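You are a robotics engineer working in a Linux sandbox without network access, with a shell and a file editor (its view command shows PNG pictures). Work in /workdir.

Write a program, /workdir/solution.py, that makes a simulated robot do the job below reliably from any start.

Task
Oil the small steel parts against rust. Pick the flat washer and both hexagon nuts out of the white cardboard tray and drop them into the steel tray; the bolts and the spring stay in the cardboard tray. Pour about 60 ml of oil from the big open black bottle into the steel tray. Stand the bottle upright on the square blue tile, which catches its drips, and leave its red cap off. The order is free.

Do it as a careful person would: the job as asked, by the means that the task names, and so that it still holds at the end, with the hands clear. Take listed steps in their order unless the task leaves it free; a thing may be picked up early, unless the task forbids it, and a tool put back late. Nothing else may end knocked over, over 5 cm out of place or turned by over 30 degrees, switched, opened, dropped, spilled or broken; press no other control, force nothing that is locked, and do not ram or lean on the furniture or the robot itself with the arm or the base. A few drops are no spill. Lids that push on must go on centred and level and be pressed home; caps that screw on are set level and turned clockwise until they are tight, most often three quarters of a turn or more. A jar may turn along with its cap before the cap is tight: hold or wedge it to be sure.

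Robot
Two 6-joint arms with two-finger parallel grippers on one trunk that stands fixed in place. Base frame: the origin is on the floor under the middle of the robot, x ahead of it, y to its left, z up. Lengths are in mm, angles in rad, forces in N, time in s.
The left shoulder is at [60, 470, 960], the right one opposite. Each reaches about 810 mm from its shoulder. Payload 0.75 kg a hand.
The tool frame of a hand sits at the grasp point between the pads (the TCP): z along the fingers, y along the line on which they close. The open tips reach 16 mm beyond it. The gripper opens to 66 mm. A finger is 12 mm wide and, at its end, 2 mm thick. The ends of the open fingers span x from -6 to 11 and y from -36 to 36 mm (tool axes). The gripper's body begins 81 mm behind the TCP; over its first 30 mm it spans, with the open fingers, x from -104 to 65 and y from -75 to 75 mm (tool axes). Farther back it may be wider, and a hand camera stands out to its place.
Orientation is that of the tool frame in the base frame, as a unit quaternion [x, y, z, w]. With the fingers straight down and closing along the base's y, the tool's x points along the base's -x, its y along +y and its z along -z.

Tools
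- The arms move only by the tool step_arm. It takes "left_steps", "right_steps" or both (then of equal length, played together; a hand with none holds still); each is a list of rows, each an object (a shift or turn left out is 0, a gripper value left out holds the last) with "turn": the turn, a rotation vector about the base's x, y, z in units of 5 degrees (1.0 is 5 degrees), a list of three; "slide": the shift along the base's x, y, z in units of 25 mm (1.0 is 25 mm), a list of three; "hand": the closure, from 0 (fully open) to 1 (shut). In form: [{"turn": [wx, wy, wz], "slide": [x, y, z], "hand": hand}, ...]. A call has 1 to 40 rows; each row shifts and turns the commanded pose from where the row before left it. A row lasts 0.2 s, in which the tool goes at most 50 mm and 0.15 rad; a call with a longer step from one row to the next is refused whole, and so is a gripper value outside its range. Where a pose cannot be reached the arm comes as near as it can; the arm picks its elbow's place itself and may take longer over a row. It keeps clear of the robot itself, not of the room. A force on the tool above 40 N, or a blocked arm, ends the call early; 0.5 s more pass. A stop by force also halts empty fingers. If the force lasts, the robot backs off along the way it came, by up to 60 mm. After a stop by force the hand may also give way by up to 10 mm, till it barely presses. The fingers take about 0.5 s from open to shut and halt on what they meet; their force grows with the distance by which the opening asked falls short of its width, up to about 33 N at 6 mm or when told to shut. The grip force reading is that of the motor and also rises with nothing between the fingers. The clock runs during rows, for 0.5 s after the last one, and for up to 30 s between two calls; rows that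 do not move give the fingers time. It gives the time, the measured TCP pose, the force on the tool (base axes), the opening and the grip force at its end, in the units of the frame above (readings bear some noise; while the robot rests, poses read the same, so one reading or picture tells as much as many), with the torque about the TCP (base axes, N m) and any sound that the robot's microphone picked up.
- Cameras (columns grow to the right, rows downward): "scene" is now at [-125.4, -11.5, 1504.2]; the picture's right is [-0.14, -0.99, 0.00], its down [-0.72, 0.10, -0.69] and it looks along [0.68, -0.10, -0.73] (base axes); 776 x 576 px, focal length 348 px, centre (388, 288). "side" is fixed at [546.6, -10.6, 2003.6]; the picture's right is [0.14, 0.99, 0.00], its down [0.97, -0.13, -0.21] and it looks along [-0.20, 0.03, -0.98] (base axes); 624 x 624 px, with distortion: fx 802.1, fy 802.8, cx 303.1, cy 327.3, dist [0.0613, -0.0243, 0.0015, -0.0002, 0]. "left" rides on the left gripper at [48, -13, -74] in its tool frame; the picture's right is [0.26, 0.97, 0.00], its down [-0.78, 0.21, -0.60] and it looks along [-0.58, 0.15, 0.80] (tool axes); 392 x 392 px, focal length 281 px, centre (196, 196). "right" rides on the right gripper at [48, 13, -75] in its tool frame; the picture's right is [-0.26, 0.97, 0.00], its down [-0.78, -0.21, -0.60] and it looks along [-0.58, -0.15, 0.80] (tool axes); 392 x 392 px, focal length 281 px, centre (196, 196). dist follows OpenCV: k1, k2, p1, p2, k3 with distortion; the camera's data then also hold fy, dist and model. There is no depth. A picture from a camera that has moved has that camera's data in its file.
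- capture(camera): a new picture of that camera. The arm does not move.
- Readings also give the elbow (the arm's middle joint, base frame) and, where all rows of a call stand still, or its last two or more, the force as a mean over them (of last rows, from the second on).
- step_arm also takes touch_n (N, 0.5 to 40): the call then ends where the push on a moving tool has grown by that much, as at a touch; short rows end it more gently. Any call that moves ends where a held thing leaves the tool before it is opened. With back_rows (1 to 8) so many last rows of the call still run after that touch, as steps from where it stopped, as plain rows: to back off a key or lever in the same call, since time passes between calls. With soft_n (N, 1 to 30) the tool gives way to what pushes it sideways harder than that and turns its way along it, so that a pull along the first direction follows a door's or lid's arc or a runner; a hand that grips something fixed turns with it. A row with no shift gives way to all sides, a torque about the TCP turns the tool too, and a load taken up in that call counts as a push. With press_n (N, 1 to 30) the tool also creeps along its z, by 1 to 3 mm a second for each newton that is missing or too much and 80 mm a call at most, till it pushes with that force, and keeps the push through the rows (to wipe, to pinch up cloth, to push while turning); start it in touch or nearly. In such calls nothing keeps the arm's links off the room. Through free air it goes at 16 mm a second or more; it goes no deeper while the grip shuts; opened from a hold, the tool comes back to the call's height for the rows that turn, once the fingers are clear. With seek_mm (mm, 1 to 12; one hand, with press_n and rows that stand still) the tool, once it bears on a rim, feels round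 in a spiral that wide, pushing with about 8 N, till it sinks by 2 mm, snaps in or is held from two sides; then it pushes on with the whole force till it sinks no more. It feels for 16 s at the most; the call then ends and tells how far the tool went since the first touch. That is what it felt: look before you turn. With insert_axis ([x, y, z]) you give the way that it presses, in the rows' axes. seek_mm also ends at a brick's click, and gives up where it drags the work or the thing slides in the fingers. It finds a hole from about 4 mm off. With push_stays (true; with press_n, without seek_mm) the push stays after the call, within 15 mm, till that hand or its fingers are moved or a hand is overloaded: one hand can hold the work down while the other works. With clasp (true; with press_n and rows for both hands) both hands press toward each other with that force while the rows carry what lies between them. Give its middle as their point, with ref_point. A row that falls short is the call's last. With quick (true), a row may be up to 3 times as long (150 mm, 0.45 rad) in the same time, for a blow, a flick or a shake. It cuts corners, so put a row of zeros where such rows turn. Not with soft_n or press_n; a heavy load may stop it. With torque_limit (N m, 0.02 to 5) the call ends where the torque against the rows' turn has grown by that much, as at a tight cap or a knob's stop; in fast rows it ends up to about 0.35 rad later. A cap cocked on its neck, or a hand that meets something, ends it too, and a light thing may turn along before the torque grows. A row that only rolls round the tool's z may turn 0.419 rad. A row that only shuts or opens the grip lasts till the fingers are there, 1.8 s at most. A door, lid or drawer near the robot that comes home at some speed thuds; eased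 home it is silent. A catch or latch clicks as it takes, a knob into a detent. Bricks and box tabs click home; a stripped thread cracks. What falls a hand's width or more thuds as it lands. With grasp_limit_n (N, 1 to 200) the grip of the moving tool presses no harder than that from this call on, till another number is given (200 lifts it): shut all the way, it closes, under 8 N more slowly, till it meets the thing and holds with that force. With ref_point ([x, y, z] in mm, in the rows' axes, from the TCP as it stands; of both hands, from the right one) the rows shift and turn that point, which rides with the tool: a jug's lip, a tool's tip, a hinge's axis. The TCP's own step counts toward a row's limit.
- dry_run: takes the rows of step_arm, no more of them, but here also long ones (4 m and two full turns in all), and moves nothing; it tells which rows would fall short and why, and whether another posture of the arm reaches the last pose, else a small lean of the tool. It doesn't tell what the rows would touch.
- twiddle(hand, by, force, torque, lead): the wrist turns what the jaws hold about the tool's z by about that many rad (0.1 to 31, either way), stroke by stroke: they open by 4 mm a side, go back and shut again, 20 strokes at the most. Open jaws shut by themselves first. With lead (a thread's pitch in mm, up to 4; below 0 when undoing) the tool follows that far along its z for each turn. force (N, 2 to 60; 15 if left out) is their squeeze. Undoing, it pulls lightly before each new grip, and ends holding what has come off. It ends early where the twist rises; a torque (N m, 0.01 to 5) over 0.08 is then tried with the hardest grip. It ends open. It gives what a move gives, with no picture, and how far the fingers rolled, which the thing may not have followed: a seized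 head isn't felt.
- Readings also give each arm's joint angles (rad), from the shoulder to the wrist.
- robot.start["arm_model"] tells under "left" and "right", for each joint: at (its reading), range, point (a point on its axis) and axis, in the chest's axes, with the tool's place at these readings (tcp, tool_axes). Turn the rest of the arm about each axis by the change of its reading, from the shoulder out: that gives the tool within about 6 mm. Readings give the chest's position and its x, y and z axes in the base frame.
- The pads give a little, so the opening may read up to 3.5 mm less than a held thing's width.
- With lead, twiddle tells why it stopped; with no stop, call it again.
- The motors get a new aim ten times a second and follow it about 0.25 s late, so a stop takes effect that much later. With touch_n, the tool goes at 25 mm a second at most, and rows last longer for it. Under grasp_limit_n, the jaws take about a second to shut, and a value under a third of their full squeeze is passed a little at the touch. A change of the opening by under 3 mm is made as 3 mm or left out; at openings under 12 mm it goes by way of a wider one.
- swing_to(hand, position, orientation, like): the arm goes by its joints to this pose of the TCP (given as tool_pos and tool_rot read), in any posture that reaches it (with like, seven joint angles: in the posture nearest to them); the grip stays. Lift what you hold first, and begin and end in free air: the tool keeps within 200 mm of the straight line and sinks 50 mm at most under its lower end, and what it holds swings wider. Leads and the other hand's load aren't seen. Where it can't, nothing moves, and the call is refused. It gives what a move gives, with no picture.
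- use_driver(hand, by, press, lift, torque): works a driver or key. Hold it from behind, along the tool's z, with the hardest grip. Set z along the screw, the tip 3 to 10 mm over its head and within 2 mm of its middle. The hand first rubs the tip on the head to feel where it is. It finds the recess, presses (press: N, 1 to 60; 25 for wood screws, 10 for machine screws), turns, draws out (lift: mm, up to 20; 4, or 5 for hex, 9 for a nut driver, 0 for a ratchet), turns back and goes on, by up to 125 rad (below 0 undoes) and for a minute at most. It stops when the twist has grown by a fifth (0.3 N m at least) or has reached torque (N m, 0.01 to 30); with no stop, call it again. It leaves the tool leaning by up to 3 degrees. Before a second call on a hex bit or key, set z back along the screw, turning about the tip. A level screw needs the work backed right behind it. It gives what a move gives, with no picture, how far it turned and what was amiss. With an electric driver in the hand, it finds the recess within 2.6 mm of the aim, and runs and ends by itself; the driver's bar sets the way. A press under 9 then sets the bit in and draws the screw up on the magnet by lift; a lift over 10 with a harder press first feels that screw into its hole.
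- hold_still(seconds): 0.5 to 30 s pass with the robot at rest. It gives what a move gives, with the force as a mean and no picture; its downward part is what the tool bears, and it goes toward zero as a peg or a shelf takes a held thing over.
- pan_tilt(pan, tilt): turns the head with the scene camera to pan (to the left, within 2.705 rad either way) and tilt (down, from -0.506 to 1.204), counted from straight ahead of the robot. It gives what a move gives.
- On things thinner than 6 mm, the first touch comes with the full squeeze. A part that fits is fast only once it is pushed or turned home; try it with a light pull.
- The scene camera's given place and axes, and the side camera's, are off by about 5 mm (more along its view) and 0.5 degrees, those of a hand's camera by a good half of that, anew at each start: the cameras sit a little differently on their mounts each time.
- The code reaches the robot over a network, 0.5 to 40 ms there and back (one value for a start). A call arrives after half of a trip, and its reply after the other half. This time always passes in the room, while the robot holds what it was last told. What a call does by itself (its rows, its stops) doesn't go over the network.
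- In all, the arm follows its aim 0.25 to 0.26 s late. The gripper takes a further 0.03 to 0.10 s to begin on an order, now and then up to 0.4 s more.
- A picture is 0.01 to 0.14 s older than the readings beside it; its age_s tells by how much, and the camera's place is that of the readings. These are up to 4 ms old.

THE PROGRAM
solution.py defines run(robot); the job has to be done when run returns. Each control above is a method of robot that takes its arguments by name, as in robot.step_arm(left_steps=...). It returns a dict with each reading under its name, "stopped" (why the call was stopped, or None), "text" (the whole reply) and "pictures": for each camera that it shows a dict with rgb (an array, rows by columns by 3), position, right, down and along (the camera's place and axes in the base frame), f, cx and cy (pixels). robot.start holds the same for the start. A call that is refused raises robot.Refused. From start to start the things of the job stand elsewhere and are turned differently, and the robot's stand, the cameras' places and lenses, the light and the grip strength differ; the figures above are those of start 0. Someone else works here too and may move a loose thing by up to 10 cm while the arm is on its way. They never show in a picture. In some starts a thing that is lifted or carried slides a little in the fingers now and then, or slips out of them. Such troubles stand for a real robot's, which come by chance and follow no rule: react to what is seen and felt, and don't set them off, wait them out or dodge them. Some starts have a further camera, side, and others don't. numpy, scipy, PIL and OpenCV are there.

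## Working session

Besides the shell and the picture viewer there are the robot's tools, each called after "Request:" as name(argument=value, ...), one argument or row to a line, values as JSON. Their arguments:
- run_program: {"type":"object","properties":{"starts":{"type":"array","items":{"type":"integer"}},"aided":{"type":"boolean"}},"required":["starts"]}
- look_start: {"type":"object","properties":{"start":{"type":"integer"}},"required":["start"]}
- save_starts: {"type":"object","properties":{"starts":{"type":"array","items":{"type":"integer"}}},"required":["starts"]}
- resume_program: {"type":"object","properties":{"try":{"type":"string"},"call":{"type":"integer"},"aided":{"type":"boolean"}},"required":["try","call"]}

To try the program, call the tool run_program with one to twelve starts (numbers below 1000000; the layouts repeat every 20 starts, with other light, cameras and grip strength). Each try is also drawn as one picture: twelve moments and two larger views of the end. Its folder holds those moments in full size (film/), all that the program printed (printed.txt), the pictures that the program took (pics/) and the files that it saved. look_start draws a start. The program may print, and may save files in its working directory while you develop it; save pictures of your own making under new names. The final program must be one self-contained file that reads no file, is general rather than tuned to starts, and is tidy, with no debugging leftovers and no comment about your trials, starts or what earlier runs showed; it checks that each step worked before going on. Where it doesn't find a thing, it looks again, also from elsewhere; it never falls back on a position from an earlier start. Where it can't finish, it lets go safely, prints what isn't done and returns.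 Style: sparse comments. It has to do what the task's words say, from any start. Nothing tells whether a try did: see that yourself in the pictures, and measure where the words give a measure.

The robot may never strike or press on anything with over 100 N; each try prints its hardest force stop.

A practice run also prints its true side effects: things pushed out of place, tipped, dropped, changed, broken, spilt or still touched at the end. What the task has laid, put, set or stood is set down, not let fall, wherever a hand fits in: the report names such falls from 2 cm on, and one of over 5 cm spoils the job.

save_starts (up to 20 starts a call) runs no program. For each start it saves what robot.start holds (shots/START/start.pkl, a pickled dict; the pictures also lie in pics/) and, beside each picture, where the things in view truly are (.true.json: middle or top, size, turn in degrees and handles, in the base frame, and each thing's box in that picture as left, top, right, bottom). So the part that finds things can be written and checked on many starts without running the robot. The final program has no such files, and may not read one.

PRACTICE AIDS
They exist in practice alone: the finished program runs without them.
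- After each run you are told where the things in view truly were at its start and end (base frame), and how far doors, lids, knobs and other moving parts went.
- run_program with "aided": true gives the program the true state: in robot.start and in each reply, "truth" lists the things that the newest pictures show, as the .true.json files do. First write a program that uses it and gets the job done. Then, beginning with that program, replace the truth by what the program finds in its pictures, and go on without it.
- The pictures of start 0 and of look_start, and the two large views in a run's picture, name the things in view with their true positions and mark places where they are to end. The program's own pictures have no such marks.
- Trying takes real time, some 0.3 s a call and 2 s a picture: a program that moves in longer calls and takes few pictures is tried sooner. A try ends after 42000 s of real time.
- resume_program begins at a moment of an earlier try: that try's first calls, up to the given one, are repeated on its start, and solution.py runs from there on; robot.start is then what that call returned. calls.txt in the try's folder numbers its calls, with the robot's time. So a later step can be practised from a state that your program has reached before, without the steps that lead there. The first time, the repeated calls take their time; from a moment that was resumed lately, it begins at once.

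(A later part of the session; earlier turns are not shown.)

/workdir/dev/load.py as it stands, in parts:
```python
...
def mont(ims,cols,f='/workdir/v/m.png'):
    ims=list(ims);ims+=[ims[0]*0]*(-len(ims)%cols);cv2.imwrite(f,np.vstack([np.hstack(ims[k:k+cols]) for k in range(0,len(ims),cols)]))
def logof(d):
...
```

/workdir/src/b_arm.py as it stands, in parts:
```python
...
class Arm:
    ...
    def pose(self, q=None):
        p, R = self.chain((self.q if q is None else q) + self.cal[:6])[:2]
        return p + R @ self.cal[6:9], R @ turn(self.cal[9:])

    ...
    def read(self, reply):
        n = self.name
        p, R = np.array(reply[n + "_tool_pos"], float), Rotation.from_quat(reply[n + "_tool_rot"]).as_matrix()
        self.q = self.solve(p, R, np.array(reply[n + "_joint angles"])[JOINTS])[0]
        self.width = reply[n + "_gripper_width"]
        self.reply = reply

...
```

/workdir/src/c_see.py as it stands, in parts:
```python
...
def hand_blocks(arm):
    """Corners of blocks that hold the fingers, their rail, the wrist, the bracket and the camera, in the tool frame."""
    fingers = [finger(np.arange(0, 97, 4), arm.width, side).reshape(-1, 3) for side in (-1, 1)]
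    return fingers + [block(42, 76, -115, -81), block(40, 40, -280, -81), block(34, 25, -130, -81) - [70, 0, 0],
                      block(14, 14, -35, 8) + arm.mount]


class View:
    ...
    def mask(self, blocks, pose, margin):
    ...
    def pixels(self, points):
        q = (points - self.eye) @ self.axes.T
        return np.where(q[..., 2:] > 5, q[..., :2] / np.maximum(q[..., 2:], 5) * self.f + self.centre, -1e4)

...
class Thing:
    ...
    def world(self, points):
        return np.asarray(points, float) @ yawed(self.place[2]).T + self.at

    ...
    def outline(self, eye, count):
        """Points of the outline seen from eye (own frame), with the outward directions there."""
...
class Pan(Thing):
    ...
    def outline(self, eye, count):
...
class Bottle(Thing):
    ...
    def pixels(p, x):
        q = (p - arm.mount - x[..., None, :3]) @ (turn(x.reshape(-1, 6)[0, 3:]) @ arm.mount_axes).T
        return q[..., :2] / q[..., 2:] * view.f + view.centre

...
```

```bash
cd /workdir && sed -n 1,270p src/f_*.py
```

```text
# ---------------------------------------------------------------- the job

HOME = np.array([0.0, -0.45, 1.33, 0.0, 2.05, 0.0])
PARKED = {"left": 0.8, "right": 0.0}      # waist angles that leave the head a free view
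SURE = {"blue tile": 0.2, "cardboard tray": 0.17, "steel tray": 0.06, "oil bottle": 0.2}
# Camera places (from the thing looked at) and headings in degrees that tell an arm's joint offsets apart.
SIGHTS = {
    "left": [(-180, 90, 260, 90), (-170, -40, 230, 170), (-20, -60, 280, 240), (-50, 90, 250, 90), (-40, 60, 360, 170)],
    "right": [(-180, -150, 270, 180), (-100, -150, 230, 250), (-90, -30, 250, 300), (-150, 160, 250, 140), (-10, -20, 370, 160)],
}
# The same for the bottle, from the arm's line to it.
BOTTLE_SIGHTS = [(-140, 110, 360, 140), (-140, -110, 360, 220), (-260, 90, 320, 140), (-260, -90, 320, 220), (-330, 0, 300, 180)]
CLEAR = BENCH + 320                       # the right hand's height over the bottle
OIL = 60
SLANT = np.radians(37)                    # how steeply the fingers point down at the bottle


def slanted(facing):
    return frame(np.cos(SLANT) * heading(facing) - np.sin(SLANT) * UP, -UP)


def by_neck(foot, facing):
    return foot + 7 * heading(facing) + 198 * UP - slanted(facing) @ TIP, slanted(facing)


def by_body(foot, facing):
    return foot - 4 * heading(facing) + 110 * UP, slanted(facing)


class Bench:
    """The robot and what it knows of the things on the bench."""

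    def __init__(self, robot):
        self.robot = robot
        self.left, self.right = Arm(robot, "left"), Arm(robot, "right")
        self.things = self.tile, self.card, self.steel, self.bottle = make_things()
        self.head_error = np.zeros(6)
        self.hold = None                  # the held bottle's foot and attitude in the right hand's frame
        self.gauge, self.poured = None, 0.0

    def head(self):
        view = View(self.robot.capture(camera="scene")["pictures"]["scene"], error=self.head_error)
        view.mask(hand_blocks(self.right), self.right.pose(), 2)
        return view

    def shot(self, arm):
        return View(self.robot.capture(camera=arm.name)["pictures"][arm.name], arm)

    def shot_from(self, arm, q):
        arm.follow(arm.swing(q), hand=66, rest=1)
        return self.shot(arm)

    def park(self, arm):
        raised = np.r_[arm.goal[0], HOME[1:]]
        arm.follow(arm.swing(raised) + arm.swing(np.r_[PARKED[arm.name], HOME[1:]], raised))

    def locate(self, things):
        """Finds the things with the head, turning it where one does not show; returns the last view."""
        pan, tilt = self.robot.start["head pan, tilt"]
        for k, (left, down) in enumerate([(0, 0), (0.25, 0.1), (-0.25, 0.1), (0, -0.15)]):
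            if k:
                self.robot.pan_tilt(pan=pan + left, tilt=min(tilt + down, 1.2))
            view = self.head()
            things = [thing for thing in things if find(thing, view) < SURE[thing.name]]
            if not things:
                return view
        raise Trouble(f"the {things[0].name} is not to be seen")

    def survey(self):
        """Finds the things, and calibrates both arms and all cameras on the tile and the cardboard tray."""
        guides = self.tile, self.card
        for _ in range(3):
            for arm in self.left, self.right:
                self.park(arm)
            self.locate(self.things)
            views = self.sights(self.right, self.tile, self.card) + self.sights(self.left, self.card, self.tile)
            head = self.head()
            met = calibrate([self.left, self.right], views, head, guides, self.things)
            say('met', met.max(1).round(2).tolist()) #D
            if met.max(1).min() > 0.5:
                for thing in self.steel, self.bottle:
                    sharpen(thing, views + [head], 14, self.things)
                return
        raise Trouble("the cameras do not agree")

    def sights(self, arm, near, far):
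        views = []
        for *offset, facing in SIGHTS[arm.name]:
            q = arm.joints_for(*arm.looking(near.at + offset, 0.8 * near.at + 0.2 * far.at, np.radians(facing)), HOME)
            if q is not None:
                views.append(self.shot_from(arm, q))
        if len(views) < 3:
            raise Trouble(f"the {near.name} is out of reach")
        self.park(arm)
        fit_mount(arm, views)
        for view in views:
            aim_view(view, (near, far), self.things)
        return views

    def look(self, eye, target, facings=(185, 205, 225, 245, 265)):
        """A picture from the left hand's camera at eye, with the first of the headings (degrees) that can be reached."""
        for facing in facings:
            q = self.left.posture(*self.left.looking(eye, target, np.radians(facing)))
            if q is not None:
                return self.shot_from(self.left, q)
        raise Trouble(f"the left camera cannot get to {np.round(eye)}")

    def moved(self, thing, views):
        """Takes the thing's place anew, from views that begin with the head's; returns whether it has been moved."""
        old = thing.place.copy()
        here = [sharpen(thing, views, span, self.things) for span in (14, 6)][-1]
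        near = thing.place.copy()
        find(thing, views[0], self.things)
        there = [sharpen(thing, views, span, self.things) for span in (14, 6)][-1]
        say('moved?',thing.name,round(here,3),round(there,3),(near-old)[:2],np.degrees(wrap(near-old,thing.period))[2].round(1),(thing.place-old)[:2]) #D
        if there < 1.1 * here:
            thing.place[:] = near
        if max(here, there) < 0.6 * SURE[thing.name]:
            thing.place[:] = old
            raise Trouble(f"the {thing.name} is not to be seen")
        return np.linalg.norm((thing.place - old)[:2]) > 10 or abs(wrap(thing.place[2] - old[2], thing.period)) > 0.25

    # ------------------------------------------------------------ nuts and washer

    def parts_in_card(self, aside):
        """Looks into both halves of the cardboard tray; returns score, foot, yaw, kind and view of each part."""
        views, found = [], []
        for along in -45, 45:
            at = self.card.at + along * heading(self.card.place[2] % np.pi)
            views.append(self.look(at + [-35, 0, 240] + aside, at + [-10, 0, 0]))
        for part in NUT, WASHER:
            hits = [(*hit, part, view) for view in views for hit in spot(part, view, self.card, (100, 55), FLOOR)]
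            for hit in sorted(hits, key=lambda hit: -hit[0]):
                if all(np.linalg.norm(hit[1] - other[1]) > 6 for other in found):
                    found.append(hit)
        return found

    def parts_in_steel(self, aside, least):
        """What looks like a part in the steel tray: its kind and its place in the tray's frame."""
        view = self.look(self.steel.at + [-110, 20, 260] + aside, self.steel.at + [-60, 0, PAN_FLOOR], (205, 225, 245, 265))
        return [(part, self.steel.own(at)) for part in (NUT, WASHER)
                for _, at, _ in spot(part, view, self.steel, (124, 73), PAN_FLOOR, least)]

    def pinch(self, at, yaw, part, free, sure):
        """Picks the part up; returns whether it is between the fingers. Unless its place is sure, it must show from close by."""
        arm = self.left
        for cost, offset, R, opening in pinches(arm, part, at, yaw, self.card, self.steel, free)[:300]:
            above = arm.posture(at + offset - 125 * R[:, 2], R) if cost < 4.5 else None
            if above is not None and arm.joints_for(at + offset, R, above) is not None:
                break
        else:
            return False
        say('pinch',part.name,at,round(cost,2),np.degrees(np.arctan2(R[1,0],R[0,0])).round(),R[:,2]*100,round(opening,1)) #D

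        def short(distance):
            return at + offset - distance * R[:, 2], R

        arm.follow(arm.swing(above), hand=opening - 7 * (part is WASHER))
        arm.follow(arm.line(*short(36), 15), rest=1)
        note(arm,'hover') #D
        seen = [hit[1] for hit in spot(part, self.shot(arm), self.card, (100, 55), FLOOR) if np.linalg.norm(hit[1] - at) < 5]
        say('seen',[s-at for s in seen]) #D
        seen += [at] * sure
        if seen:
            at = seen[0]
            limit = arm.sink(short, (30, 24, 19, 15), 25)[1] + 4
            height = arm.sink(short, (11, 8, 5), limit)[0]
            if part is WASHER and height < 7:
                # Its neighbours would wedge the fingers up off the floor: nudge them aside.
                arm.grip(opening + 7)
                arm.grip(opening)
                height = arm.sink(short, (3, 1.5, 0, -1, -2, -3), limit)[0]
            elif height < 7:
                height = arm.sink(short, (2.5, 0), limit)[0]
            if height < 0.55 * part.height:
                arm.grip(0)
                note(arm,'grip');self.shot(arm) #D
                if not part.fits(arm.width):
                    arm.grip(opening)
        arm.follow(arm.line(*short(40), 6))
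        arm.follow(arm.line(*short(125), 20))
        note(arm,'lifted');self.shot(arm) #D
        return bool(seen) and part.fits(arm.width)

    def drop(self, part, number):
        """Lets the held part go a little above the steel tray's floor."""
        arm = self.left
        at = self.steel.world([(-80, -30, 0), (-80, 5, 0), (-50, -15, 0)][number % 3])
        R = frame(0.3 * unit((at - arm.shoulder) * [1, 1, 0]) - UP, arm.pose()[1][:, 0])
        above = at - R @ TIP + 120 * UP
        arm.follow(arm.line(above, R, 20))
        if part.fits(arm.width):
            arm.follow(arm.line(above - 56 * UP, R, 12), rest=1)
        note(arm,'drop');self.shot(arm) #D
        arm.grip(2 * part.outer + 10)
        arm.follow(arm.line(above, R))

    def hover(self):
        """Brings the left hand high over the cardboard tray, from where it swings clear of its neighbours."""
        self.look(self.card.at + [-40, 60, 330], self.card.at)

    def move_parts(self):
        asides, tried, dropped = [(0, 0, 0), (-40, 20, -10), (20, -25, 0), (-20, -30, -20)], [], 0
        self.hover()
        strangers = [at for _, at in self.parts_in_steel(asides[0], 0.35)]
        while asides and len(tried) < 14:
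            found = self.parts_in_card(asides[0])
            say([(round(h[0],2),h[3].name,h[1]) for h in found]) #D
            tries = [sum(np.linalg.norm(hit[1] - at) < 4 for at in tried) for hit in found]
            if found and min(tries) < 4:
                score, at, yaw, part, view = found[np.argmin(tries)]
                tried.append(at)
                low = [(at, part)] + [(hit[1], WASHER) for hit in found if hit[3] is WASHER]
                if self.pinch(at, yaw, part, clutter(view, self.card, low), bool(min(tries) and score > 0.6)):
                    self.drop(part, dropped)
                    dropped += 1
                continue
            there = [part for part, at in self.parts_in_steel(asides.pop(0), 0.55)
                     if all(np.linalg.norm((at - other)[:2]) > 10 for other in strangers)]
            say('in steel',[p.name for p in there],strangers) #D
            self.hover()
            self.park(self.left)
            if there.count(NUT) >= 2 and WASHER in there:
                return
            head = self.head()
            for tray in self.card, self.steel:
                self.moved(tray, [head])
            self.hover()
        raise Trouble("not all three show in the steel tray")

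    # ------------------------------------------------------------ bottle

    def sight_bottle(self):
        """Measures the places of bottle and tile."""
        arm, bottle = self.right, self.bottle
        for _ in range(4):
            way = bearing(bottle.at - arm.shoulder)
            postures = [arm.posture(*arm.looking(bottle.at + yawed(way) @ offset, bottle.at + 120 * UP, way + np.radians(facing)))
                        for *offset, facing in BOTTLE_SIGHTS]
            postures = sorted((q for q in postures if q is not None), key=lambda q: q[2] < 0.95)
            views = [self.shot_from(arm, q) for q in postures[:2]]
            views.insert(0, self.head())
            moved = self.moved(bottle, views)
            self.moved(self.tile, views)
            apart = np.linalg.norm((bottle.place - self.tile.place)[:2])
            foot, bottle.foot = bottle.foot, BENCH + 8 * (apart < 75)
            where(self,'sighted') #D
            if not moved and foot == bottle.foot:
                return
        raise Trouble("the bottle does not stay in one place")

    def take(self, grasp, facing, stops, width):
        """Grips the bottle, looking at it again at each of the stops on the way in; returns whether it is held."""
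        arm, bottle = self.right, self.bottle
        yaw = bottle.place[2]

        def short(distance):
            p, R = grasp(bottle.at, facing)
            return p - distance * R[:, 2], R

        p, R = short(stops[0])
        above = arm.posture(np.r_[p[:2], CLEAR], R)
        if above is None:
            raise Trouble("the bottle is out of reach")
        arm.follow(arm.swing(above), hand=66)
        if self.moved(bottle, [self.head()]):
            return False
        for distance in stops:
            arm.follow(arm.line(*short(distance), 20), rest=1)
            note(arm,'pre') #D
```

```bash
cd /workdir && sed -n 270,490p src/f_*.py; cat dev/dbg.py dev/e11.py dev/mk.sh; cat dev/sh.py
```

```text
            note(arm,'pre') #D
            views = [self.head(), self.shot(arm)]
            if self.moved(bottle, views):
                break
            search(bottle, views, bottle.place.copy(), 4, 0.5, [yaw], self.things)
        else:
            if arm.sink(short, [d for d in (110, 98, 88, 76, 62, 48, 34, 20, 10, 4, 0) if d < stops[-1]], 30)[0] < 3:
                self.shot(arm) #D
                arm.grip(0)
                note(arm,'grip');self.shot(arm) #D
                if -5 < arm.width - width < 7:
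                    p, R = arm.pose()
                    attitude = frame(UP - R[2, 1] * R[:, 1], heading(yaw) if grasp is by_neck else R[:, 2])
                    self.hold = R.T @ (bottle.at - p) * [1, 0, 1], R.T @ attitude
                    arm.load = 3.0
                    return True
        self.let_go()
        return False

    def let_go(self):
        arm = self.right
        self.hold, arm.load = None, 0.0
        arm.grip(66)
        p, R = arm.pose()
        back = arm.line(p - 115 * R[:, 2], R, 12)
        p = arm.pose(back[-1])[0]
        arm.follow(back + arm.line(np.r_[p[:2], max(p[2], CLEAR)], R, q=back[-1]))

    def holding(self, foot, attitude):
        """The right hand's pose with the held bottle's foot there."""
        R = attitude @ self.hold[1].T
        return foot - R @ self.hold[0], R

    def held(self):
        """Foot and attitude of the held bottle."""
        p, R = self.right.pose()
        return p + R @ self.hold[0], R @ self.hold[1]

    def carry(self, poses, step=12):
        arm = self.right
        for pose in poses:
            arm.follow(arm.line(*self.holding(*pose), step))
            note(arm,'carry') #D
            self.check_grip()

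    def check_grip(self):
        if self.right.width < 20:
            self.bottle.place[:2] = self.held()[0][:2]
            self.let_go()
            raise Slip("the bottle slipped out of the fingers")

    def slid(self, views):
        """Measures where the bottle sits in the fingers and keeps that; returns how far its foot or mouth has slid."""
        (p, R), before = self.right.pose(), self.held()
        foot, attitude, contrast = seat(self.bottle, views, *before, p + R @ TIP, R[:, 1])
        way = max(np.linalg.norm(foot - before[0] + z * (attitude - before[1])[:, 2]) for z in (0, LIP))
        say('slid',round(way,1),before[1].T@(foot-before[0]),np.degrees(rotvec(before[1].T@attitude)),round(contrast,3));inhand(self,foot,attitude) #D
        if way < 7 or contrast < 0.07:
            return 0
        self.hold = R.T @ (foot - p), R.T @ attitude
        return way

    def set_down(self, yaw):
        """Lowers the bottle, which hangs over the tile, until the tile bears it."""
        def above(height):
            return self.tile.at + (8 + height) * UP, yawed(yaw)

        for _ in range(3):
            with contextlib.suppress(Blocked):
                self.carry([above(18)], 8)
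            head = self.head()
            slid = self.slid([head])
            *self.bottle.place[:2], self.bottle.foot = self.held()[0]
            self.bottle.place[2] = yaw
            if not self.moved(self.tile, [head]) and not slid:
                break
        self.right.sink(lambda height: self.holding(*above(height)), [13, 10, 7, *np.arange(4.5, -9, -1.5), *range(-9, -100, -3)], 25)
        self.bottle.foot, self.bottle.place[:2] = BENCH + 8, self.held()[0][:2]
        self.let_go()

    def ready_yaw(self):
        """The bottle's yaw on the tile that suits the wrist for a grip from the side."""
        return bearing(self.tile.at - self.right.shoulder) - 0.26

    def lane(self):
        """The bottle's way to the tile, by the strip of bench beside the steel tray."""
        start, goal, (x, y, _) = self.bottle.at, self.tile.at, self.steel.at
        stops = [start]
        if start[0] > x - 60 > goal[0]:
            stops += [[start[0] - 30, np.clip(start[1], y - 270, y - 190), 0], [x - 95, np.clip(goal[1], y - 270, y - 190), 0]]
        return np.array([[stop[0], stop[1], BENCH + 26] for stop in stops + [goal]])

    def shift_bottle(self):
        """Carries the bottle by its neck, low over the bench, onto the tile."""
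        arm, start = self.right, self.bottle.place[2]

        def reaches(foot, facing):
            p, R = by_neck(foot, facing)
            points = p + 30 * UP, np.r_[(p - 135 * R[:, 2])[:2], CLEAR + 10]
            return all(arm.posture(point, R) is not None for point in points)

        here, there = (bearing(thing.at - arm.shoulder) for thing in (self.bottle, self.tile))
        for spin, share in itertools.product(wrap(self.ready_yaw() - start, np.pi) * np.array([1, 0.5, 0]), (0.4, 0.25, 0.55, 0.1)):
            facing = here + share * (there - spin - here)
            if reaches(self.bottle.at, facing) and reaches(self.tile.at, facing + spin):
                break
        if self.take(by_neck, facing, (125, 50), 2 * NECK):
            stops = self.lane()
            self.carry([(stop, yawed(start)) for stop in stops[:-1]] + [(stops[-1], yawed(start + spin))], 10)
            self.set_down(start + spin)

    def on_tile(self):
        """Whether the bottle's whole foot stands on the tile."""
        self.sight_bottle()
        return np.abs(self.tile.own(self.bottle.world(rounded(55, 25, 14, 0)))[:, :2]).max() < 72

    def onto_tile(self, turned=False):
        for _ in range(7):
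            if self.on_tile() and not (turned and abs(wrap(self.bottle.place[2] - self.ready_yaw(), np.pi)) > 0.2):
                return
            with contextlib.suppress(Slip):
                self.shift_bottle()
        raise Trouble("the bottle could not be brought onto the tile")

    # ------------------------------------------------------------ pouring

    def spout(self):
        return self.steel.world([-80, -44, 0])

    def tipped(self, tilt):
        """Foot and attitude of the held bottle at that tilt (degrees), on its way from the tile to over the steel tray, clear of the rim."""
        share = np.clip(tilt / 68, 0, 1)
        yaw = share * (bearing(self.spout() - self.right.shoulder) - 0.17) + (1 - share) * self.ready_yaw()
        attitude = turn(-np.radians(tilt) * heading(yaw)) @ yawed(yaw)
        hand = (np.array(list(itertools.product((-104, 65), (-75, 75), (-81, -111)))) - self.hold[0]) @ self.hold[1]
        lowest = (np.vstack([hand, *self.bottle.parts]) @ attitude[2]).min()
        lip = share * self.spout() + (1 - share) * (self.tile.at + attitude @ [0, NECK, 0])
        return np.r_[(lip - attitude @ [0, NECK, LIP])[:2], BENCH + 104 - lowest], attitude

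    def watch(self):
        """Brings the left camera over the steel tray."""
        for _ in range(3):
            self.park(self.left)
            head = self.head()
            self.hover()
            view = self.look(self.steel.at + [-120, 120, 300], self.steel.at + [-10, 15, PAN_FLOOR], (160, 175, 145, 190))
            if not self.moved(self.steel, [head, view]):
                return view
        raise Trouble("the steel tray does not stay in one place")

    def trickle(self, tilt):
        """Tips the bottle on from that tilt, keeping the stream thin, until enough has run; returns the tilt then."""
        arm, times, amounts = self.right, [], []
        while tilt < 125:
            arm.creep(*self.holding(*self.tipped(tilt)))
            self.check_grip()
            self.poured = self.gauge.read(self.shot(self.left))
            times, amounts = times[-3:] + [arm.reply["clock"]], amounts[-3:] + [self.poured]
            rate = np.polyfit(times, amounts, 1)[0] if len(times) > 2 else 0
            say('tilt',round(tilt,2),round(np.degrees(np.arccos(self.held()[1][2,2])),2),arm.reply['clock'],round(self.poured,1),round(rate,2)) #D
            if self.poured + 1.5 * max(rate, 0) > OIL:
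                return tilt
            if self.poured < 0.5:
                tilt += np.clip((90 - tilt) / 8, 0.35, 2)
            else:
                tilt += np.clip(0.12 * (np.clip((OIL - self.poured) / 10, 1, 2.5) - rate), -0.8, 0.3)
        return tilt

    def lift_bottle(self):
        """Takes the bottle by its body and holds it over the tile, with a new grip if it slides on the way up."""
        for _ in range(5):
            self.onto_tile(turned=True)
            if self.take(by_body, self.ready_yaw() + wrap(self.bottle.place[2] - self.ready_yaw(), np.pi), (125,), 55):
                where(self,'held') #D
                with contextlib.suppress(Slip):
                    self.carry([(self.held()[0] + 30 * UP, self.held()[1]), self.tipped(0)])
                    if self.slid([self.head()]) < 15:
                        return
                    self.set_down(self.ready_yaw())
        raise Trouble("the bottle could not be held")

    def pour(self):
        watching = self.watch().q
        self.lift_bottle()
        self.carry([self.tipped(tilt) for tilt in (17, 34, 48, 60, 68)])
        for _ in range(3):
            middle = self.held()[0] + 120 * self.held()[1][:, 2]
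            view = self.look(middle + [-100, 150, 230], middle, (240, 260, 280))
            view.mask(hand_blocks(self.right), self.right.pose(), 4)
            if not self.slid([view]):
                break
            self.carry([self.tipped(68)])
        where(self,'tipped');TAG[0]='pour' #D
        self.gauge = Gauge(self.shot_from(self.left, watching), self.steel)
        tilt = 70
        for _ in range(3):
            tilt = self.trickle(tilt)
            self.carry([self.tipped(tilt - 12)], 25)
            self.right.read(self.robot.hold_still(seconds=8))
            self.poured = self.gauge.read(self.shot(self.left))
            say('poured',self.poured) #D
            if self.poured > OIL - 5 or tilt >= 125:
                break
            tilt -= 2
        TAG[0]='back' #D
        self.put_back()
        if abs(self.poured - OIL) > 12:
            raise Trouble(f"the steel tray holds about {self.poured:.0f} ml")

    def put_back(self):
        """Rights the bottle, which is held from the side, and stands it on the tile."""
        tilt = np.degrees(np.arccos(self.held()[1][2, 2]))
        self.carry([self.tipped(t) for t in (100, 80, 68, 60, 48, 34, 17) if t < tilt] + [self.tipped(0)])
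        self.slid([self.head()])
        self.set_down(self.ready_yaw())
import pickle
np.set_printoptions(precision=1, suppress=True, linewidth=160)
LOG=[];OUT=open('out.txt','w',buffering=1)
def say(*a): print(*a,file=OUT)
def truth(r,name):
    return [t for t in r['truth'] if name in t['name']][0]
def note(a,tag):
    (p,R),(g,Q)=a.pose(),a.pose(a.goal);L=a.reply
    say(f"{tag:8s} t={L['clock']:.1f} {a.name[0]} p={p} err={p-g} {np.degrees(rotvec(R@Q.T))} F={np.array(L[a.name+'_force'])} S={a.support():.1f} w={a.width} q={np.round(a.q,2).tolist()} {L['stopped'] or ''}")
def cap(robot,c,tag='',arms=()):
    r=robot.capture(camera=c); LOG.append((tag,c,r,[(a.name,a.q.copy(),a.width,a.reply['clock']) for a in arms])); return r
def save(): pickle.dump(LOG,open('log.pkl','wb'))
def look_pose(a,C,T,roll=0):
    C=np.array(C,float); d=unit(np.array(T,float)-C)
    R=turn(d*roll)@frame(d,[0,0,-1])@frame(a.mount_axes[2],[1,0,0]).T
    return C-R@a.mount,R
def down(deg): return frame([0,0,-1],heading(np.radians(deg)))
VIEWS=[]
_shot,_head=Bench.shot,Bench.head
def _keep(self,v,tag):
    VIEWS.append(dict(rw=self.right.width,hold=self.hold,tag=TAG[0],cam=tag,rgb=np.uint8(v.rgb),f=v.f,centre=v.centre,q=getattr(v,'q',None),opening=getattr(v,'opening',None),given=getattr(v,'given',None),clock=max(self.left.reply['clock'],self.right.reply['clock']),places=[t.place.copy() for t in self.things],qs=(self.left.q.copy(),self.right.q.copy())));return v
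TAG=['']
Bench.shot=lambda self,arm:_keep(self,_shot(self,arm),arm.name)
Bench.head=lambda self:_keep(self,_head(self),'scene')
def dump(b):
    arms={a.name:{k:v for k,v in a.__dict__.items() if k!='robot'} for a in(b.left,b.right)}
    pickle.dump(dict(views=VIEWS,arms=arms,places=[t.place for t in b.things],head_error=b.head_error,log=LOG),open('log.pkl','wb'))
def report(b):
    for a in(b.left,b.right): say(a.name,np.degrees(a.cal[:6]),a.cal[6:9],np.degrees(a.cal[9:]),a.mount)
    say(b.head_error[:3],np.degrees(b.head_error[3:]),[np.r_[t.place[:2],np.degrees(t.place[2])] for t in b.things])
def where(b,tag):
    r=b.robot.capture(camera='scene')
    if 'truth' not in r: return
    try:
        t,u=truth(r,'motor oil'),truth(r,'wall tile')
        say('TRUE',tag,'bottle-tile',(np.array(t['centre'])-u['centre']),'yaw',t['yaw']%180,'tilt',t['tilt'],'| est',(b.bottle.place-b.tile.place)[:2],round(np.degrees(b.bottle.place[2])%180,1))
    except IndexError: say('TRUE',tag,'not seen')
def inhand(b,foot,att):
    r=b.robot.capture(camera='scene')
    if 'truth' not in r: return
    try:
        t,u=truth(r,'motor oil'),truth(r,'wall tile');f0,a0=b.held()
        c=np.array(t['centre'])-u['centre']+np.r_[b.tile.place[:2],914]
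        say('  TRUE centre: from old',a0.T@(c-f0)-[0,0,111.5],'from new',att.T@(c-foot)-[0,0,111.5],'tilt',t['tilt'])
    except IndexError: say('  TRUE not seen')
# calibration: pour a target (0 = none), then dump the rest on the bench so that the spill report measures it
def dump_rest(b):
    r=b.right
    def pose(t):
        foot,att=b.tipped(t);return foot+[-35,-150,70],att
    b.carry([(b.tipped(60)[0]+[-60,-50,70],b.tipped(60)[1]),pose(60),pose(85),pose(100),pose(115),pose(128)])
    b.robot.hold_still(seconds=30);b.robot.hold_still(seconds=15)
    b.carry([pose(100),pose(60),pose(40)])
def run(robot):
    global OIL
    b=Bench(robot);l,r=b.left,b.right
    back=b.put_back
    def put_back():
        if TARGET:
            for k in range(3): r.read(robot.hold_still(seconds=6));TAG[0]='after';say('after',b.gauge.read(b.shot(l)))
        TAG[0]='back';dump_rest(b);back()
    b.put_back=put_back
    OIL=TARGET
    if not TARGET: b.trickle=lambda t:70
    try:
        b.survey();report(b);where(b,'start')
        if PARTS: TAG[0]='parts';b.move_parts()
        TAG[0]='bottle';b.pour()
        TAG[0]='end';b.onto_tile();b.park(r);b.park(l)
    except Trouble as e: say('TROUBLE',e);print('TROUBLE',e)
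    finally: dump(b)
#!/bin/bash
cd /workdir; cat src/[a-f]_*.py dev/dbg.py "$@" > solution.py; python3 -m pyflakes solution.py 2>/dev/null | head; python3 -c "import ast;ast.parse(open('solution.py').read())"
exec(open('/workdir/dev/load.py').read())
A,T,V,L=logof(sys.argv[1]);V=[v for v in V if v.tag.startswith(sys.argv[2])];sl=eval('np.s_['+(sys.argv[4] if len(sys.argv)>4 else ':')+']')
ims=[]
for v in V[sl]:
    m=cv2.resize(np.uint8(v.rgb[...,::-1]),(300,300),interpolation=cv2.INTER_AREA);cv2.putText(m,f'{v.tag} {v.clock:.0f}',(3,14),0,.5,(0,255,255));ims.append(m)
mont(ims,int(sys.argv[3]))
```

```bash
cd /workdir && cat dev/load.py; ls runs | tail; tail -30 runs/019_start0/out.txt | cut -c1-230
```

```text
import pickle,sys,json,glob,time,os
for _f in sorted(glob.glob('/workdir/src/[a-e]_*.py')): exec(compile(open(_f).read(),_f,'exec'))
np.set_printoptions(precision=2, suppress=True, linewidth=200)
def start(s): return pickle.load(open(f'/workdir/shots/{s}/start.pkl','rb'))
def rob(s): return type('R',(),dict(start=start(s)))
def true(s,name):
    for f in glob.glob(f'/workdir/shots/{s%20}/pics/*.true.json'):
        for t in json.load(open(f))['things']:
            if name in t['name']: return np.array([*t['centre'][:2],np.radians(t['yaw'])])
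TN={'blue tile':'wall tile','cardboard tray':'cardboard parts','steel tray':'steel parts','oil bottle':'motor oil'}
def OFF(s): return np.array([50,50,0] if s%20==0 else [0,50,0] if s%20 in(4,5,9) else [0,0,0])
def perr(th,s):
    t=true(s,TN[th.name])
    if 'tray' in th.name: t=np.array([330,80,np.radians(-84)] if 'card' in th.name else [490,80,0.])+OFF(s)
    e=th.place-t;e[2]=np.degrees(wrap(e[2],th.period));return e
def draw(v,things,others=(),s=1):
    m=cv2.resize(np.uint8(255*(v.rgb[...,::-1]/255)**.7),None,fx=s,fy=s,interpolation=cv2.INTER_CUBIC)
    for t in things:
        for u in t.marks(v,others,90)[1]: cv2.circle(m,tuple(np.int32((u+.5)*s)),1,(0,255,255),-1)
    return m
def mont(ims,cols,f='/workdir/v/m.png'):
    ims=list(ims);ims+=[ims[0]*0]*(-len(ims)%cols);cv2.imwrite(f,np.vstack([np.hstack(ims[k:k+cols]) for k in range(0,len(ims),cols)]))
def logof(d):
    L=pickle.load(open(glob.glob(f'/workdir/runs/{d}/log.pkl')[0],'rb'));A={}
    for n,dd in L['arms'].items(): A[n]=Arm.__new__(Arm);A[n].__dict__.update(dd)
    T=make_things()
    for t,p in zip(T,L['places']): t.place[:]=p
    V=[]
    for r in L['views']:
        pic=dict(rgb=r['rgb'],f=r['f'],cx=r['centre'][0]+.5,cy=r['centre'][1]+.5)
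        if r['cam']=='scene':
            pic.update(position=r['given'][0],right=r['given'][1][0],down=r['given'][1][1],along=r['given'][1][2]);v=View(pic,error=L['head_error']);a=A['right'];a.width=r.get('rw',56);v.mask(hand_blocks(a),a.pose(r['qs'][1]),2)
        else:
            a=A[r['cam']];a.q,a.width=r['q'],r['opening'];v=View(pic,a)
        v.tag,v.cam,v.clock,v.places,v.qs=r['tag'],r['cam'],r['clock'],r['places'],r['qs'];V.append(v)
    return A,T,V,L
def plot(series,w=392,h=260,title=''):
    m=np.full((h,w,3),255,np.uint8);X=np.concatenate([s[0] for s in series]);Y=np.concatenate([s[1] for s in series])
    x0,x1,y0,y1=X.min(),X.max()+1e-9,Y.min(),Y.max()+1e-9
    px=lambda x,y:np.int32(np.column_stack([25+(np.asarray(x)-x0)/(x1-x0)*(w-35),h-20-(np.asarray(y)-y0)/(y1-y0)*(h-40)]))
    for lo,hi,k in((x0,x1,0),(y0,y1,1)):
        st=10**np.floor(np.log10((hi-lo)/2));st*=1 if (hi-lo)/st<8 else 2 if (hi-lo)/st<14 else 5
        for t in np.arange(np.ceil(lo/st)*st,hi,st):
            p=px([t,t],[y0,y1]) if k==0 else px([x0,x1],[t,t]);cv2.line(m,tuple(p[0]),tuple(p[1]),(220,220,220));cv2.putText(m,f'{t:g}',tuple(p[0]+([-8,14] if k==0 else [-24,4])),0,.35,(0,0,0))
    for x,y,c,line in series:
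        p=px(x,y)
        if line: cv2.polylines(m,[p],False,c,1,cv2.LINE_AA)
        for u in p: cv2.circle(m,tuple(u),2,c,-1)
    cv2.putText(m,title,(30,13),0,.45,(0,0,0));return m
018_start0
018_start1
018_start11
018_start12
018_start16
018_start19
018_start4
018_start9
019_start0
019_start16
moved? oil bottle 0.333 0.335 [-0.8  1.1] -1.5 [-1.7  0.9]
pre      t=342.0 r p=[ 275.6 -174.  1103.1] err=[ 0.8  2.3 -0.1] [-0.3 -0.4  0.4] F=[0.9 2.  7.7] S=7.6 w=65.8 q=[1.23, -0.43, 2.12, -0.79, 0.79, 1.06] 
moved? oil bottle 0.244 0.243 [-0.8  0. ] 2.8 [-0.5  0.2]
d110     t=345.9 r p=[ 284.1 -170.7 1095. ] err=[-0.2  0.7  0.8] [ 0.  -0.2  0.3] F=[-2.8  1.5  6.4] S=5.8 w=65.8 q=[1.2, -0.41, 2.13, -0.79, 0.75, 1.06] 
d98      t=346.8 r p=[ 291.5 -165.8 1085.4] err=[-1.1  0.7 -1.6] [-0.2  0.3  0.3] F=[-3.4 -1.7  4.3] S=2.3 w=65.8 q=[1.18, -0.38, 2.13, -0.79, 0.71, 1.06] 
d88      t=347.8 r p=[ 298.1 -162.9 1079.8] err=[-1.4 -0.4 -1.1] [-0.3  0.1  0. ] F=[-4.7 -5.8  0.4] S=-3.5 w=65.8 q=[1.16, -0.35, 2.13, -0.8, 0.69, 1.08] 
d76      t=348.7 r p=[ 307.1 -159.2 1072.7] err=[-0.7 -1.5 -1.1] [-0.3 -0.  -0. ] F=[-6.8 -8.2 -2.1] S=-7.5 w=65.8 q=[1.14, -0.32, 2.13, -0.82, 0.65, 1.09] 
d62      t=349.6 r p=[ 318.3 -152.1 1064.4] err=[ 0.8  0.  -0.9] [-0.3  0.   0.1] F=[ -7.2 -10.3  -3.3] S=-10.0 w=65.8 q=[1.11, -0.28, 2.12, -0.83, 0.61, 1.09] 
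d48      t=350.5 r p=[ 326.8 -146.4 1056.5] err=[-0.3  0.1 -0.3] [-0.2  0.  -0. ] F=[-6.3 -9.  -2.4] S=-8.5 w=65.8 q=[1.09, -0.24, 2.11, -0.85, 0.57, 1.12] 
d34      t=351.7 r p=[ 338.  -140.7 1047.4] err=[ 1.1  0.2 -1.1] [ 0.1 -0.1 -0.1] F=[-7.1 -9.  -3.2] S=-9.7 w=65.8 q=[1.07, -0.2, 2.11, -0.88, 0.53, 1.14] 
d20      t=352.6 r p=[ 346.6 -134.6 1040. ] err=[ 0.1  0.7 -0. ] [-0.1 -0.2  0.2] F=[ -8.7 -10.6  -1.8] S=-9.8 w=65.8 q=[1.05, -0.16, 2.09, -0.9, 0.5, 1.16] 
d10      t=353.5 r p=[ 352.5 -131.1 1034. ] err=[-0.9  0.3  0. ] [-0.1  0.3  0.1] F=[ -9.3 -12.   -2.7] S=-11.7 w=65.8 q=[1.04, -0.13, 2.08, -0.9, 0.48, 1.15] 
d4       t=354.4 r p=[ 356.2 -129.4 1030.7] err=[-1.4 -0.5  0.2] [-0.1  0.3  0.1] F=[ -9.2 -11.1  -1.4] S=-10.0 w=65.8 q=[1.03, -0.12, 2.08, -0.91, 0.47, 1.16] 
d0       t=355.4 r p=[ 360.3 -127.6 1027.6] err=[-0.1 -0.2 -0.4] [-0.1  0.2  0.1] F=[ -9.  -10.8  -0.5] S=-9.0 w=65.8 q=[1.02, -0.1, 2.07, -0.92, 0.46, 1.17] 
grip     t=356.7 r p=[ 361.9 -126.8 1027.9] err=[ 1.6  0.5 -0.1] [ 0.3 -0.1 -0.2] F=[-6.  -9.4 -0.6] S=-7.0 w=55.4 q=[1.02, -0.1, 2.07, -0.94, 0.45, 1.2] 
TRUE held bottle-tile [  0.   0. 116.] yaw 31.0 tilt 0 | est [-0.1 -0.2] 30.1
carry    t=357.9 r p=[ 361.9 -126.4 1049.9] err=[ 0.   0.4 -8. ] [-1.   0.7  0. ] F=[  1.6   0.1 -13.3] S=-12.2 w=55.4 q=[1.02, -0.12, 2.0, -0.79, 0.53, 1.03] 
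carry    t=359.6 r p=[ 361.9 -127.9 1122.1] err=[-0.  -1.5 -1.8] [-0.1 -0.1 -0.6] F=[  0.9   1.6 -13.3] S=-11.9 w=55.4 q=[1.0, -0.18, 1.84, -0.54, 0.65, 0.69] 
slid 3.4 [1.2 0.  2.4] [-0. -1.  0.] 0.133
  TRUE centre: from old [0.3 0.4 0.3] from new [ 1.   0.4 -2. ] tilt 0
carry    t=361.8 r p=[ 405.2 -100.5 1127.4] err=[1.1 0.3 1.3] [ 0.3  0.3 -0.1] F=[ -7.2 -16.1 -11.6] S=-15.9 w=55.4 q=[1.0, -0.0, 1.64, -0.7, 0.73, 0.54] 
carry    t=363.7 r p=[ 445.5  -68.1 1117.2] err=[-1.1  2.1 -1.4] [ 0.3 -0.2  0.2] F=[ -8.8 -16.9  -9.6] S=-14.4 w=55.4 q=[1.02, 0.18, 1.48, -0.93, 0.77, 0.47] 
carry    t=365.6 r p=[ 480.1  -38.7 1103.2] err=[ 0.3  1.2 -2.2] [-0.5  0.3 -0.4] F=[ -9.9 -20.2  -8.8] S=-14.4 w=55.4 q=[1.03, 0.36, 1.33, -1.11, 0.81, 0.39] 
carry    t=367.1 r p=[ 505.6   -9.4 1086.9] err=[-0.3  0.  -2.9] [0.3 0.  0.2] F=[-11.2 -21.7  -6.9] S=-12.4 w=55.4 q=[1.03, 0.51, 1.21, -1.3, 0.79, 0.37] 
carry    t=368.2 r p=[ 521.2   13.1 1084. ] err=[-0.4 -0.2 -0.9] [-0.2  0.2 -0.2] F=[-12.5 -23.9  -6.4] S=-11.3 w=55.4 q=[1.04, 0.63, 1.07, -1.38, 0.82, 0.28] 
slid 3.5 [2.4 0.  2.6] [-0.  -0.2  0. ] 0.085
  TRUE centre: from old [0.8 0.4 2.2] from new [-1.1  0.4 -0.4] tilt 68
TRUE tipped bottle-tile [157. 143. 171.] yaw 46.0 tilt 68 | est [-0.1 -0.2] 30.1
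STOP     t=375.0 r p=[ 512.1   -2.2 1057.1] err=[0. 0. 0.] [0. 0. 0.] F=[-10.2 -21.   -6.5] S=-12.8 w=55.4 q=[1.03, 0.58, 1.19, -1.3, 0.8, 0.35] stopped in row 2 (right hand): the force on the tool passed its limit at 40 N (the re
TROUBLE the right arm was stopped: stopped in row 2 (right hand): the force on the tool passed its limit at 40 N (the readings are from after the stop); the commanded pose is now the measured one
```

```bash
cd /workdir && cat dev/w5.py dev/w9.py | head -60; grep -n "slid\|TRUE" runs/019_start16/out.txt | cut -c1-200
```

```text
exec(open('/workdir/dev/load.py').read())
import re
ims=[]
def scene(d,n,L,A,q):
    j=json.load(open(f'/workdir/runs/{d}/pics/{n}_scene.json'));j['rgb']=cv2.imread(f'/workdir/runs/{d}/pics/{n}_scene.png')[...,::-1]
    v=View(j,error=L['head_error']);a=A['right'];a.width=55;v.mask(hand_blocks(a),a.pose(q),2);return v
def drawh(v,b,foot,att,s=2):
    m=cv2.resize(np.uint8(255*(v.rgb[...,::-1]/255)**.6),None,fx=s,fy=s,interpolation=cv2.INTER_CUBIC)
    e=cv2.Canny(cv2.resize(v.free*255,None,fx=s,fy=s,interpolation=0),50,100);m[e>0]=(255,0,255)
    pts=b.outline(b.world((v.eye-foot)@att),90)[0]
    for u in v.pixels(foot+pts@att.T): cv2.circle(m,tuple(np.int32((u+.5)*s)),1,(0,255,255),-1)
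    c=np.int32(v.pixels(foot+att@[0,0,110])*s);return m[c[1]-140:c[1]+140,c[0]-140:c[0]+140]
for d in sorted(os.path.basename(x) for x in glob.glob('/workdir/runs/01[78]_*')):
    txt=open(f'/workdir/runs/{d}/out.txt').read()
    if 'TRUE tipped' not in txt: continue
    A,T,V,L=logof(d);r=A['right'];b=T[3]
    t=[float(l.split('t=')[1].split()[0]) for l in txt.splitlines() if l.startswith('grip') and ' r ' in l][1];vg=[v for v in V if abs(v.clock-t)<.06][-1]
    p,R=r.pose(vg.qs[1]);att=frame(UP-R[2,1]*R[:,1],R[:,2]);hold=R.T@(np.r_[vg.places[3][:2],918]-p)*[1,0,1],R.T@att
    vp=[v for v in V if v.tag=='pour'][0]
    fs=sorted(os.path.basename(f) for f in glob.glob(f'/workdir/runs/{d}/pics/*.png'));k=[i for i,f in enumerate(fs) if 'left' in f][-2]
    cases=[('held',scene(d,fs[k-2][:3],L,A,vg.qs[1]),vg.qs[1]),('tipped',scene(d,fs[k-1][:3],L,A,vp.qs[1]),vp.qs[1])]
    cases+=[('back',v,v.qs[1]) for v in V if v.tag=='back' and v.cam=='scene'][:1]
    for tag,v,q in cases:
        p,R=r.pose(q);foot,att=p+R@hold[0],R@hold[1];t0=time.time()
        f,a,sc=seat(b,[v],foot,att,p+R@TIP,R[:,1])
        m=re.search(r'TRUE %s bottle-tile \[(.*?)\]'%tag,txt);tr=att.T@(np.array(m.group(1).split(),float)+np.r_[T[0].place[:2],914]-foot)-[0,0,111.5] if m else None
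        print(d,tag,'slide',att.T@(f+a@[0,0,111.5]-foot)-[0,0,111.5],'swing',np.degrees(rotvec(att.T@a))[1].round(1),'score',round(sc,3),'true',tr,round(time.time()-t0,1))
        ims.append(drawh(v,b,f,a))
    ims+=[ims[0]*0]*(3-len(cases))
mont(ims,6)
exec(open('/workdir/dev/load.py').read())
from scipy.spatial.distance import cdist
for d in('018_start1','018_start4','017_start0'):
    A,T,V,L=logof(d);l,r=A['left'],A['right'];b=T[3]
    vp=[v for v in V if v.tag=='pour'][0];p,R=r.pose(vp.qs[1]);l.goal=vp.qs[0].copy()
    a0=slanted=frame(np.cos(.646)*heading(0)-np.sin(.646)*UP,-UP);att=R@a0.T;foot=p-att@[-4,0,110];mid=foot+120*att[:,2]
    r.width=55;obs=np.vstack([p+np.vstack(hand_blocks(r))@R.T,p+hand_points(r,55)@R.T,foot+np.vstack(b.parts)@att.T]);hp=hand_points(l,66)
    print(d,'mid',mid,'watch q',vp.qs[0])
    for off in((-80,130,220),(-90,150,220),(-100,140,240)):
        for facing in (200,220,240,280):
            pp,RR=l.looking(mid+off,mid,np.radians(facing));q=l.posture(pp,RR)
            if q is None: print(off,facing,None);continue
            l.q,l.width=q,66;v=View(dict(rgb=np.zeros((392,392,3)),f=281,cx=196,cy=196),l);v.mask(hand_blocks(r),(p,R),4)
            pts,out=b.outline(b.world((v.eye-foot)@att),160);uv=v.pixels(foot+pts@att.T);ok=sample(v.free,uv)>.9
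            o=unit((out@att.T@v.axes.T)[:,:2]);g=((v.pixels(foot+(pts+[0,0,1])@att.T)-uv)*o).sum(1)
            gap=[cdist(l.pose(x)[0]+hp@l.pose(x)[1].T,obs).min().round() for x in [l.goal]+l.swing(q)]
            print(off,facing,round(float(np.sqrt((g[ok]**2).sum())),2),int(ok.sum()),q,min(gap))
5:TRUE start bottle-tile [205.   9. 107.] yaw 175.0 tilt 0 | est [206.8   9.6] 174.7
77:TRUE sighted bottle-tile [205.   9. 107.] yaw 175.0 tilt 0 | est [204.9   8.7] 174.9
95:slid 7.7 [-5.7 -2.8 -0.1] [ 0.2 -0.3  0. ] 0.192
96:  TRUE centre: from old [-7.1 -5.  -0.2] from new [-0.7 -1.9 -0.1] tilt 0
99:slid 1.4 [-0.3 -0.2 -1. ] [ 0.1 -0.1 -0. ] 0.197
100:  TRUE centre: from old [-4.3  1.9 -0.4] from new [-3.7  2.2  0.6] tilt 1
118:TRUE sighted bottle-tile [ -2.  -1. 115.] yaw 26.0 tilt 0 | est [-2.1 -0.4] 25.7
136:TRUE held bottle-tile [ -2.  -1. 115.] yaw 26.0 tilt 0 | est [-0.8  0.7] 25.7
139:slid 6.0 [0.8 0.  1.9] [ 0.  -1.8  0. ] 0.162
140:  TRUE centre: from old [-2.2 -1.2 -0.2] from new [ 0.4 -1.2 -2. ] tilt 0
146:slid 53.7 [-15.5  -0.  -33.2] [ 0.  14.3 -0. ] 0.062
147:  TRUE centre: from old [-1.6  0.8 -1.2] from new [-21.8   0.8  31. ] tilt 68
148:TRUE tipped bottle-tile [152. 195. 168.] yaw 46.0 tilt 68 | est [-0.8  0.7] 25.7
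163:slid 5.3 [5.1 0.  1.2] [-0.  -2.6  0. ] 0.156
164:  TRUE centre: from old [-0.4 -1.   0.4] from new [-0.5 -1.  -0.6] tilt 2
166:slid 6.7 [ 6.7  0.  -0.9] [ 0.  -2.7  0. ] 0.153
167:  TRUE centre: from old [-0.7 -0.3  0.5] from new [-1.9 -0.3  1.6] tilt 2
187:TRUE sighted bottle-tile [ -3.   4. 115.] yaw 28.0 tilt 0 | est [-2.4  4. ] 27.3
```

```bash
cd /workdir && cat > dev/x1.py <<'E'
exec(open('/workdir/dev/load.py').read())
ims=[]
for d in sys.argv[1:]:
    A,T,V,L=logof(d)
    k=[i for i,v in enumerate(V) if v.tag=='pour'][0]
    for i in (k-1,k):
        v=V[i];r=L['views'][i];a=A['right'];a.width=r['rw'];p,R=a.pose(v.qs[1]);hold=r['hold']
        v.mask(hand_blocks(a),(p,R),4)
        foot,att=p+R@hold[0],R@hold[1];b=T[3]
        m=cv2.resize(np.uint8(255*(v.rgb[...,::-1]/255)**.7),None,fx=1.5,fy=1.5,interpolation=cv2.INTER_CUBIC)
        fr=cv2.resize(v.free,None,fx=1.5,fy=1.5)
        m[fr==0]=m[fr==0]*[1,.7,.7]
        pts=b.outline(b.world((v.eye-foot)@att),160)[0]@att.T+foot
        for u in v.pixels(pts): cv2.circle(m,tuple(np.int32((u+.5)*1.5)),1,(0,255,255),-1)
        ims.append(m)
mont(ims,2)
E
python3 dev/x1.py 019_start0 019_start16
```

```text
(no output)
```

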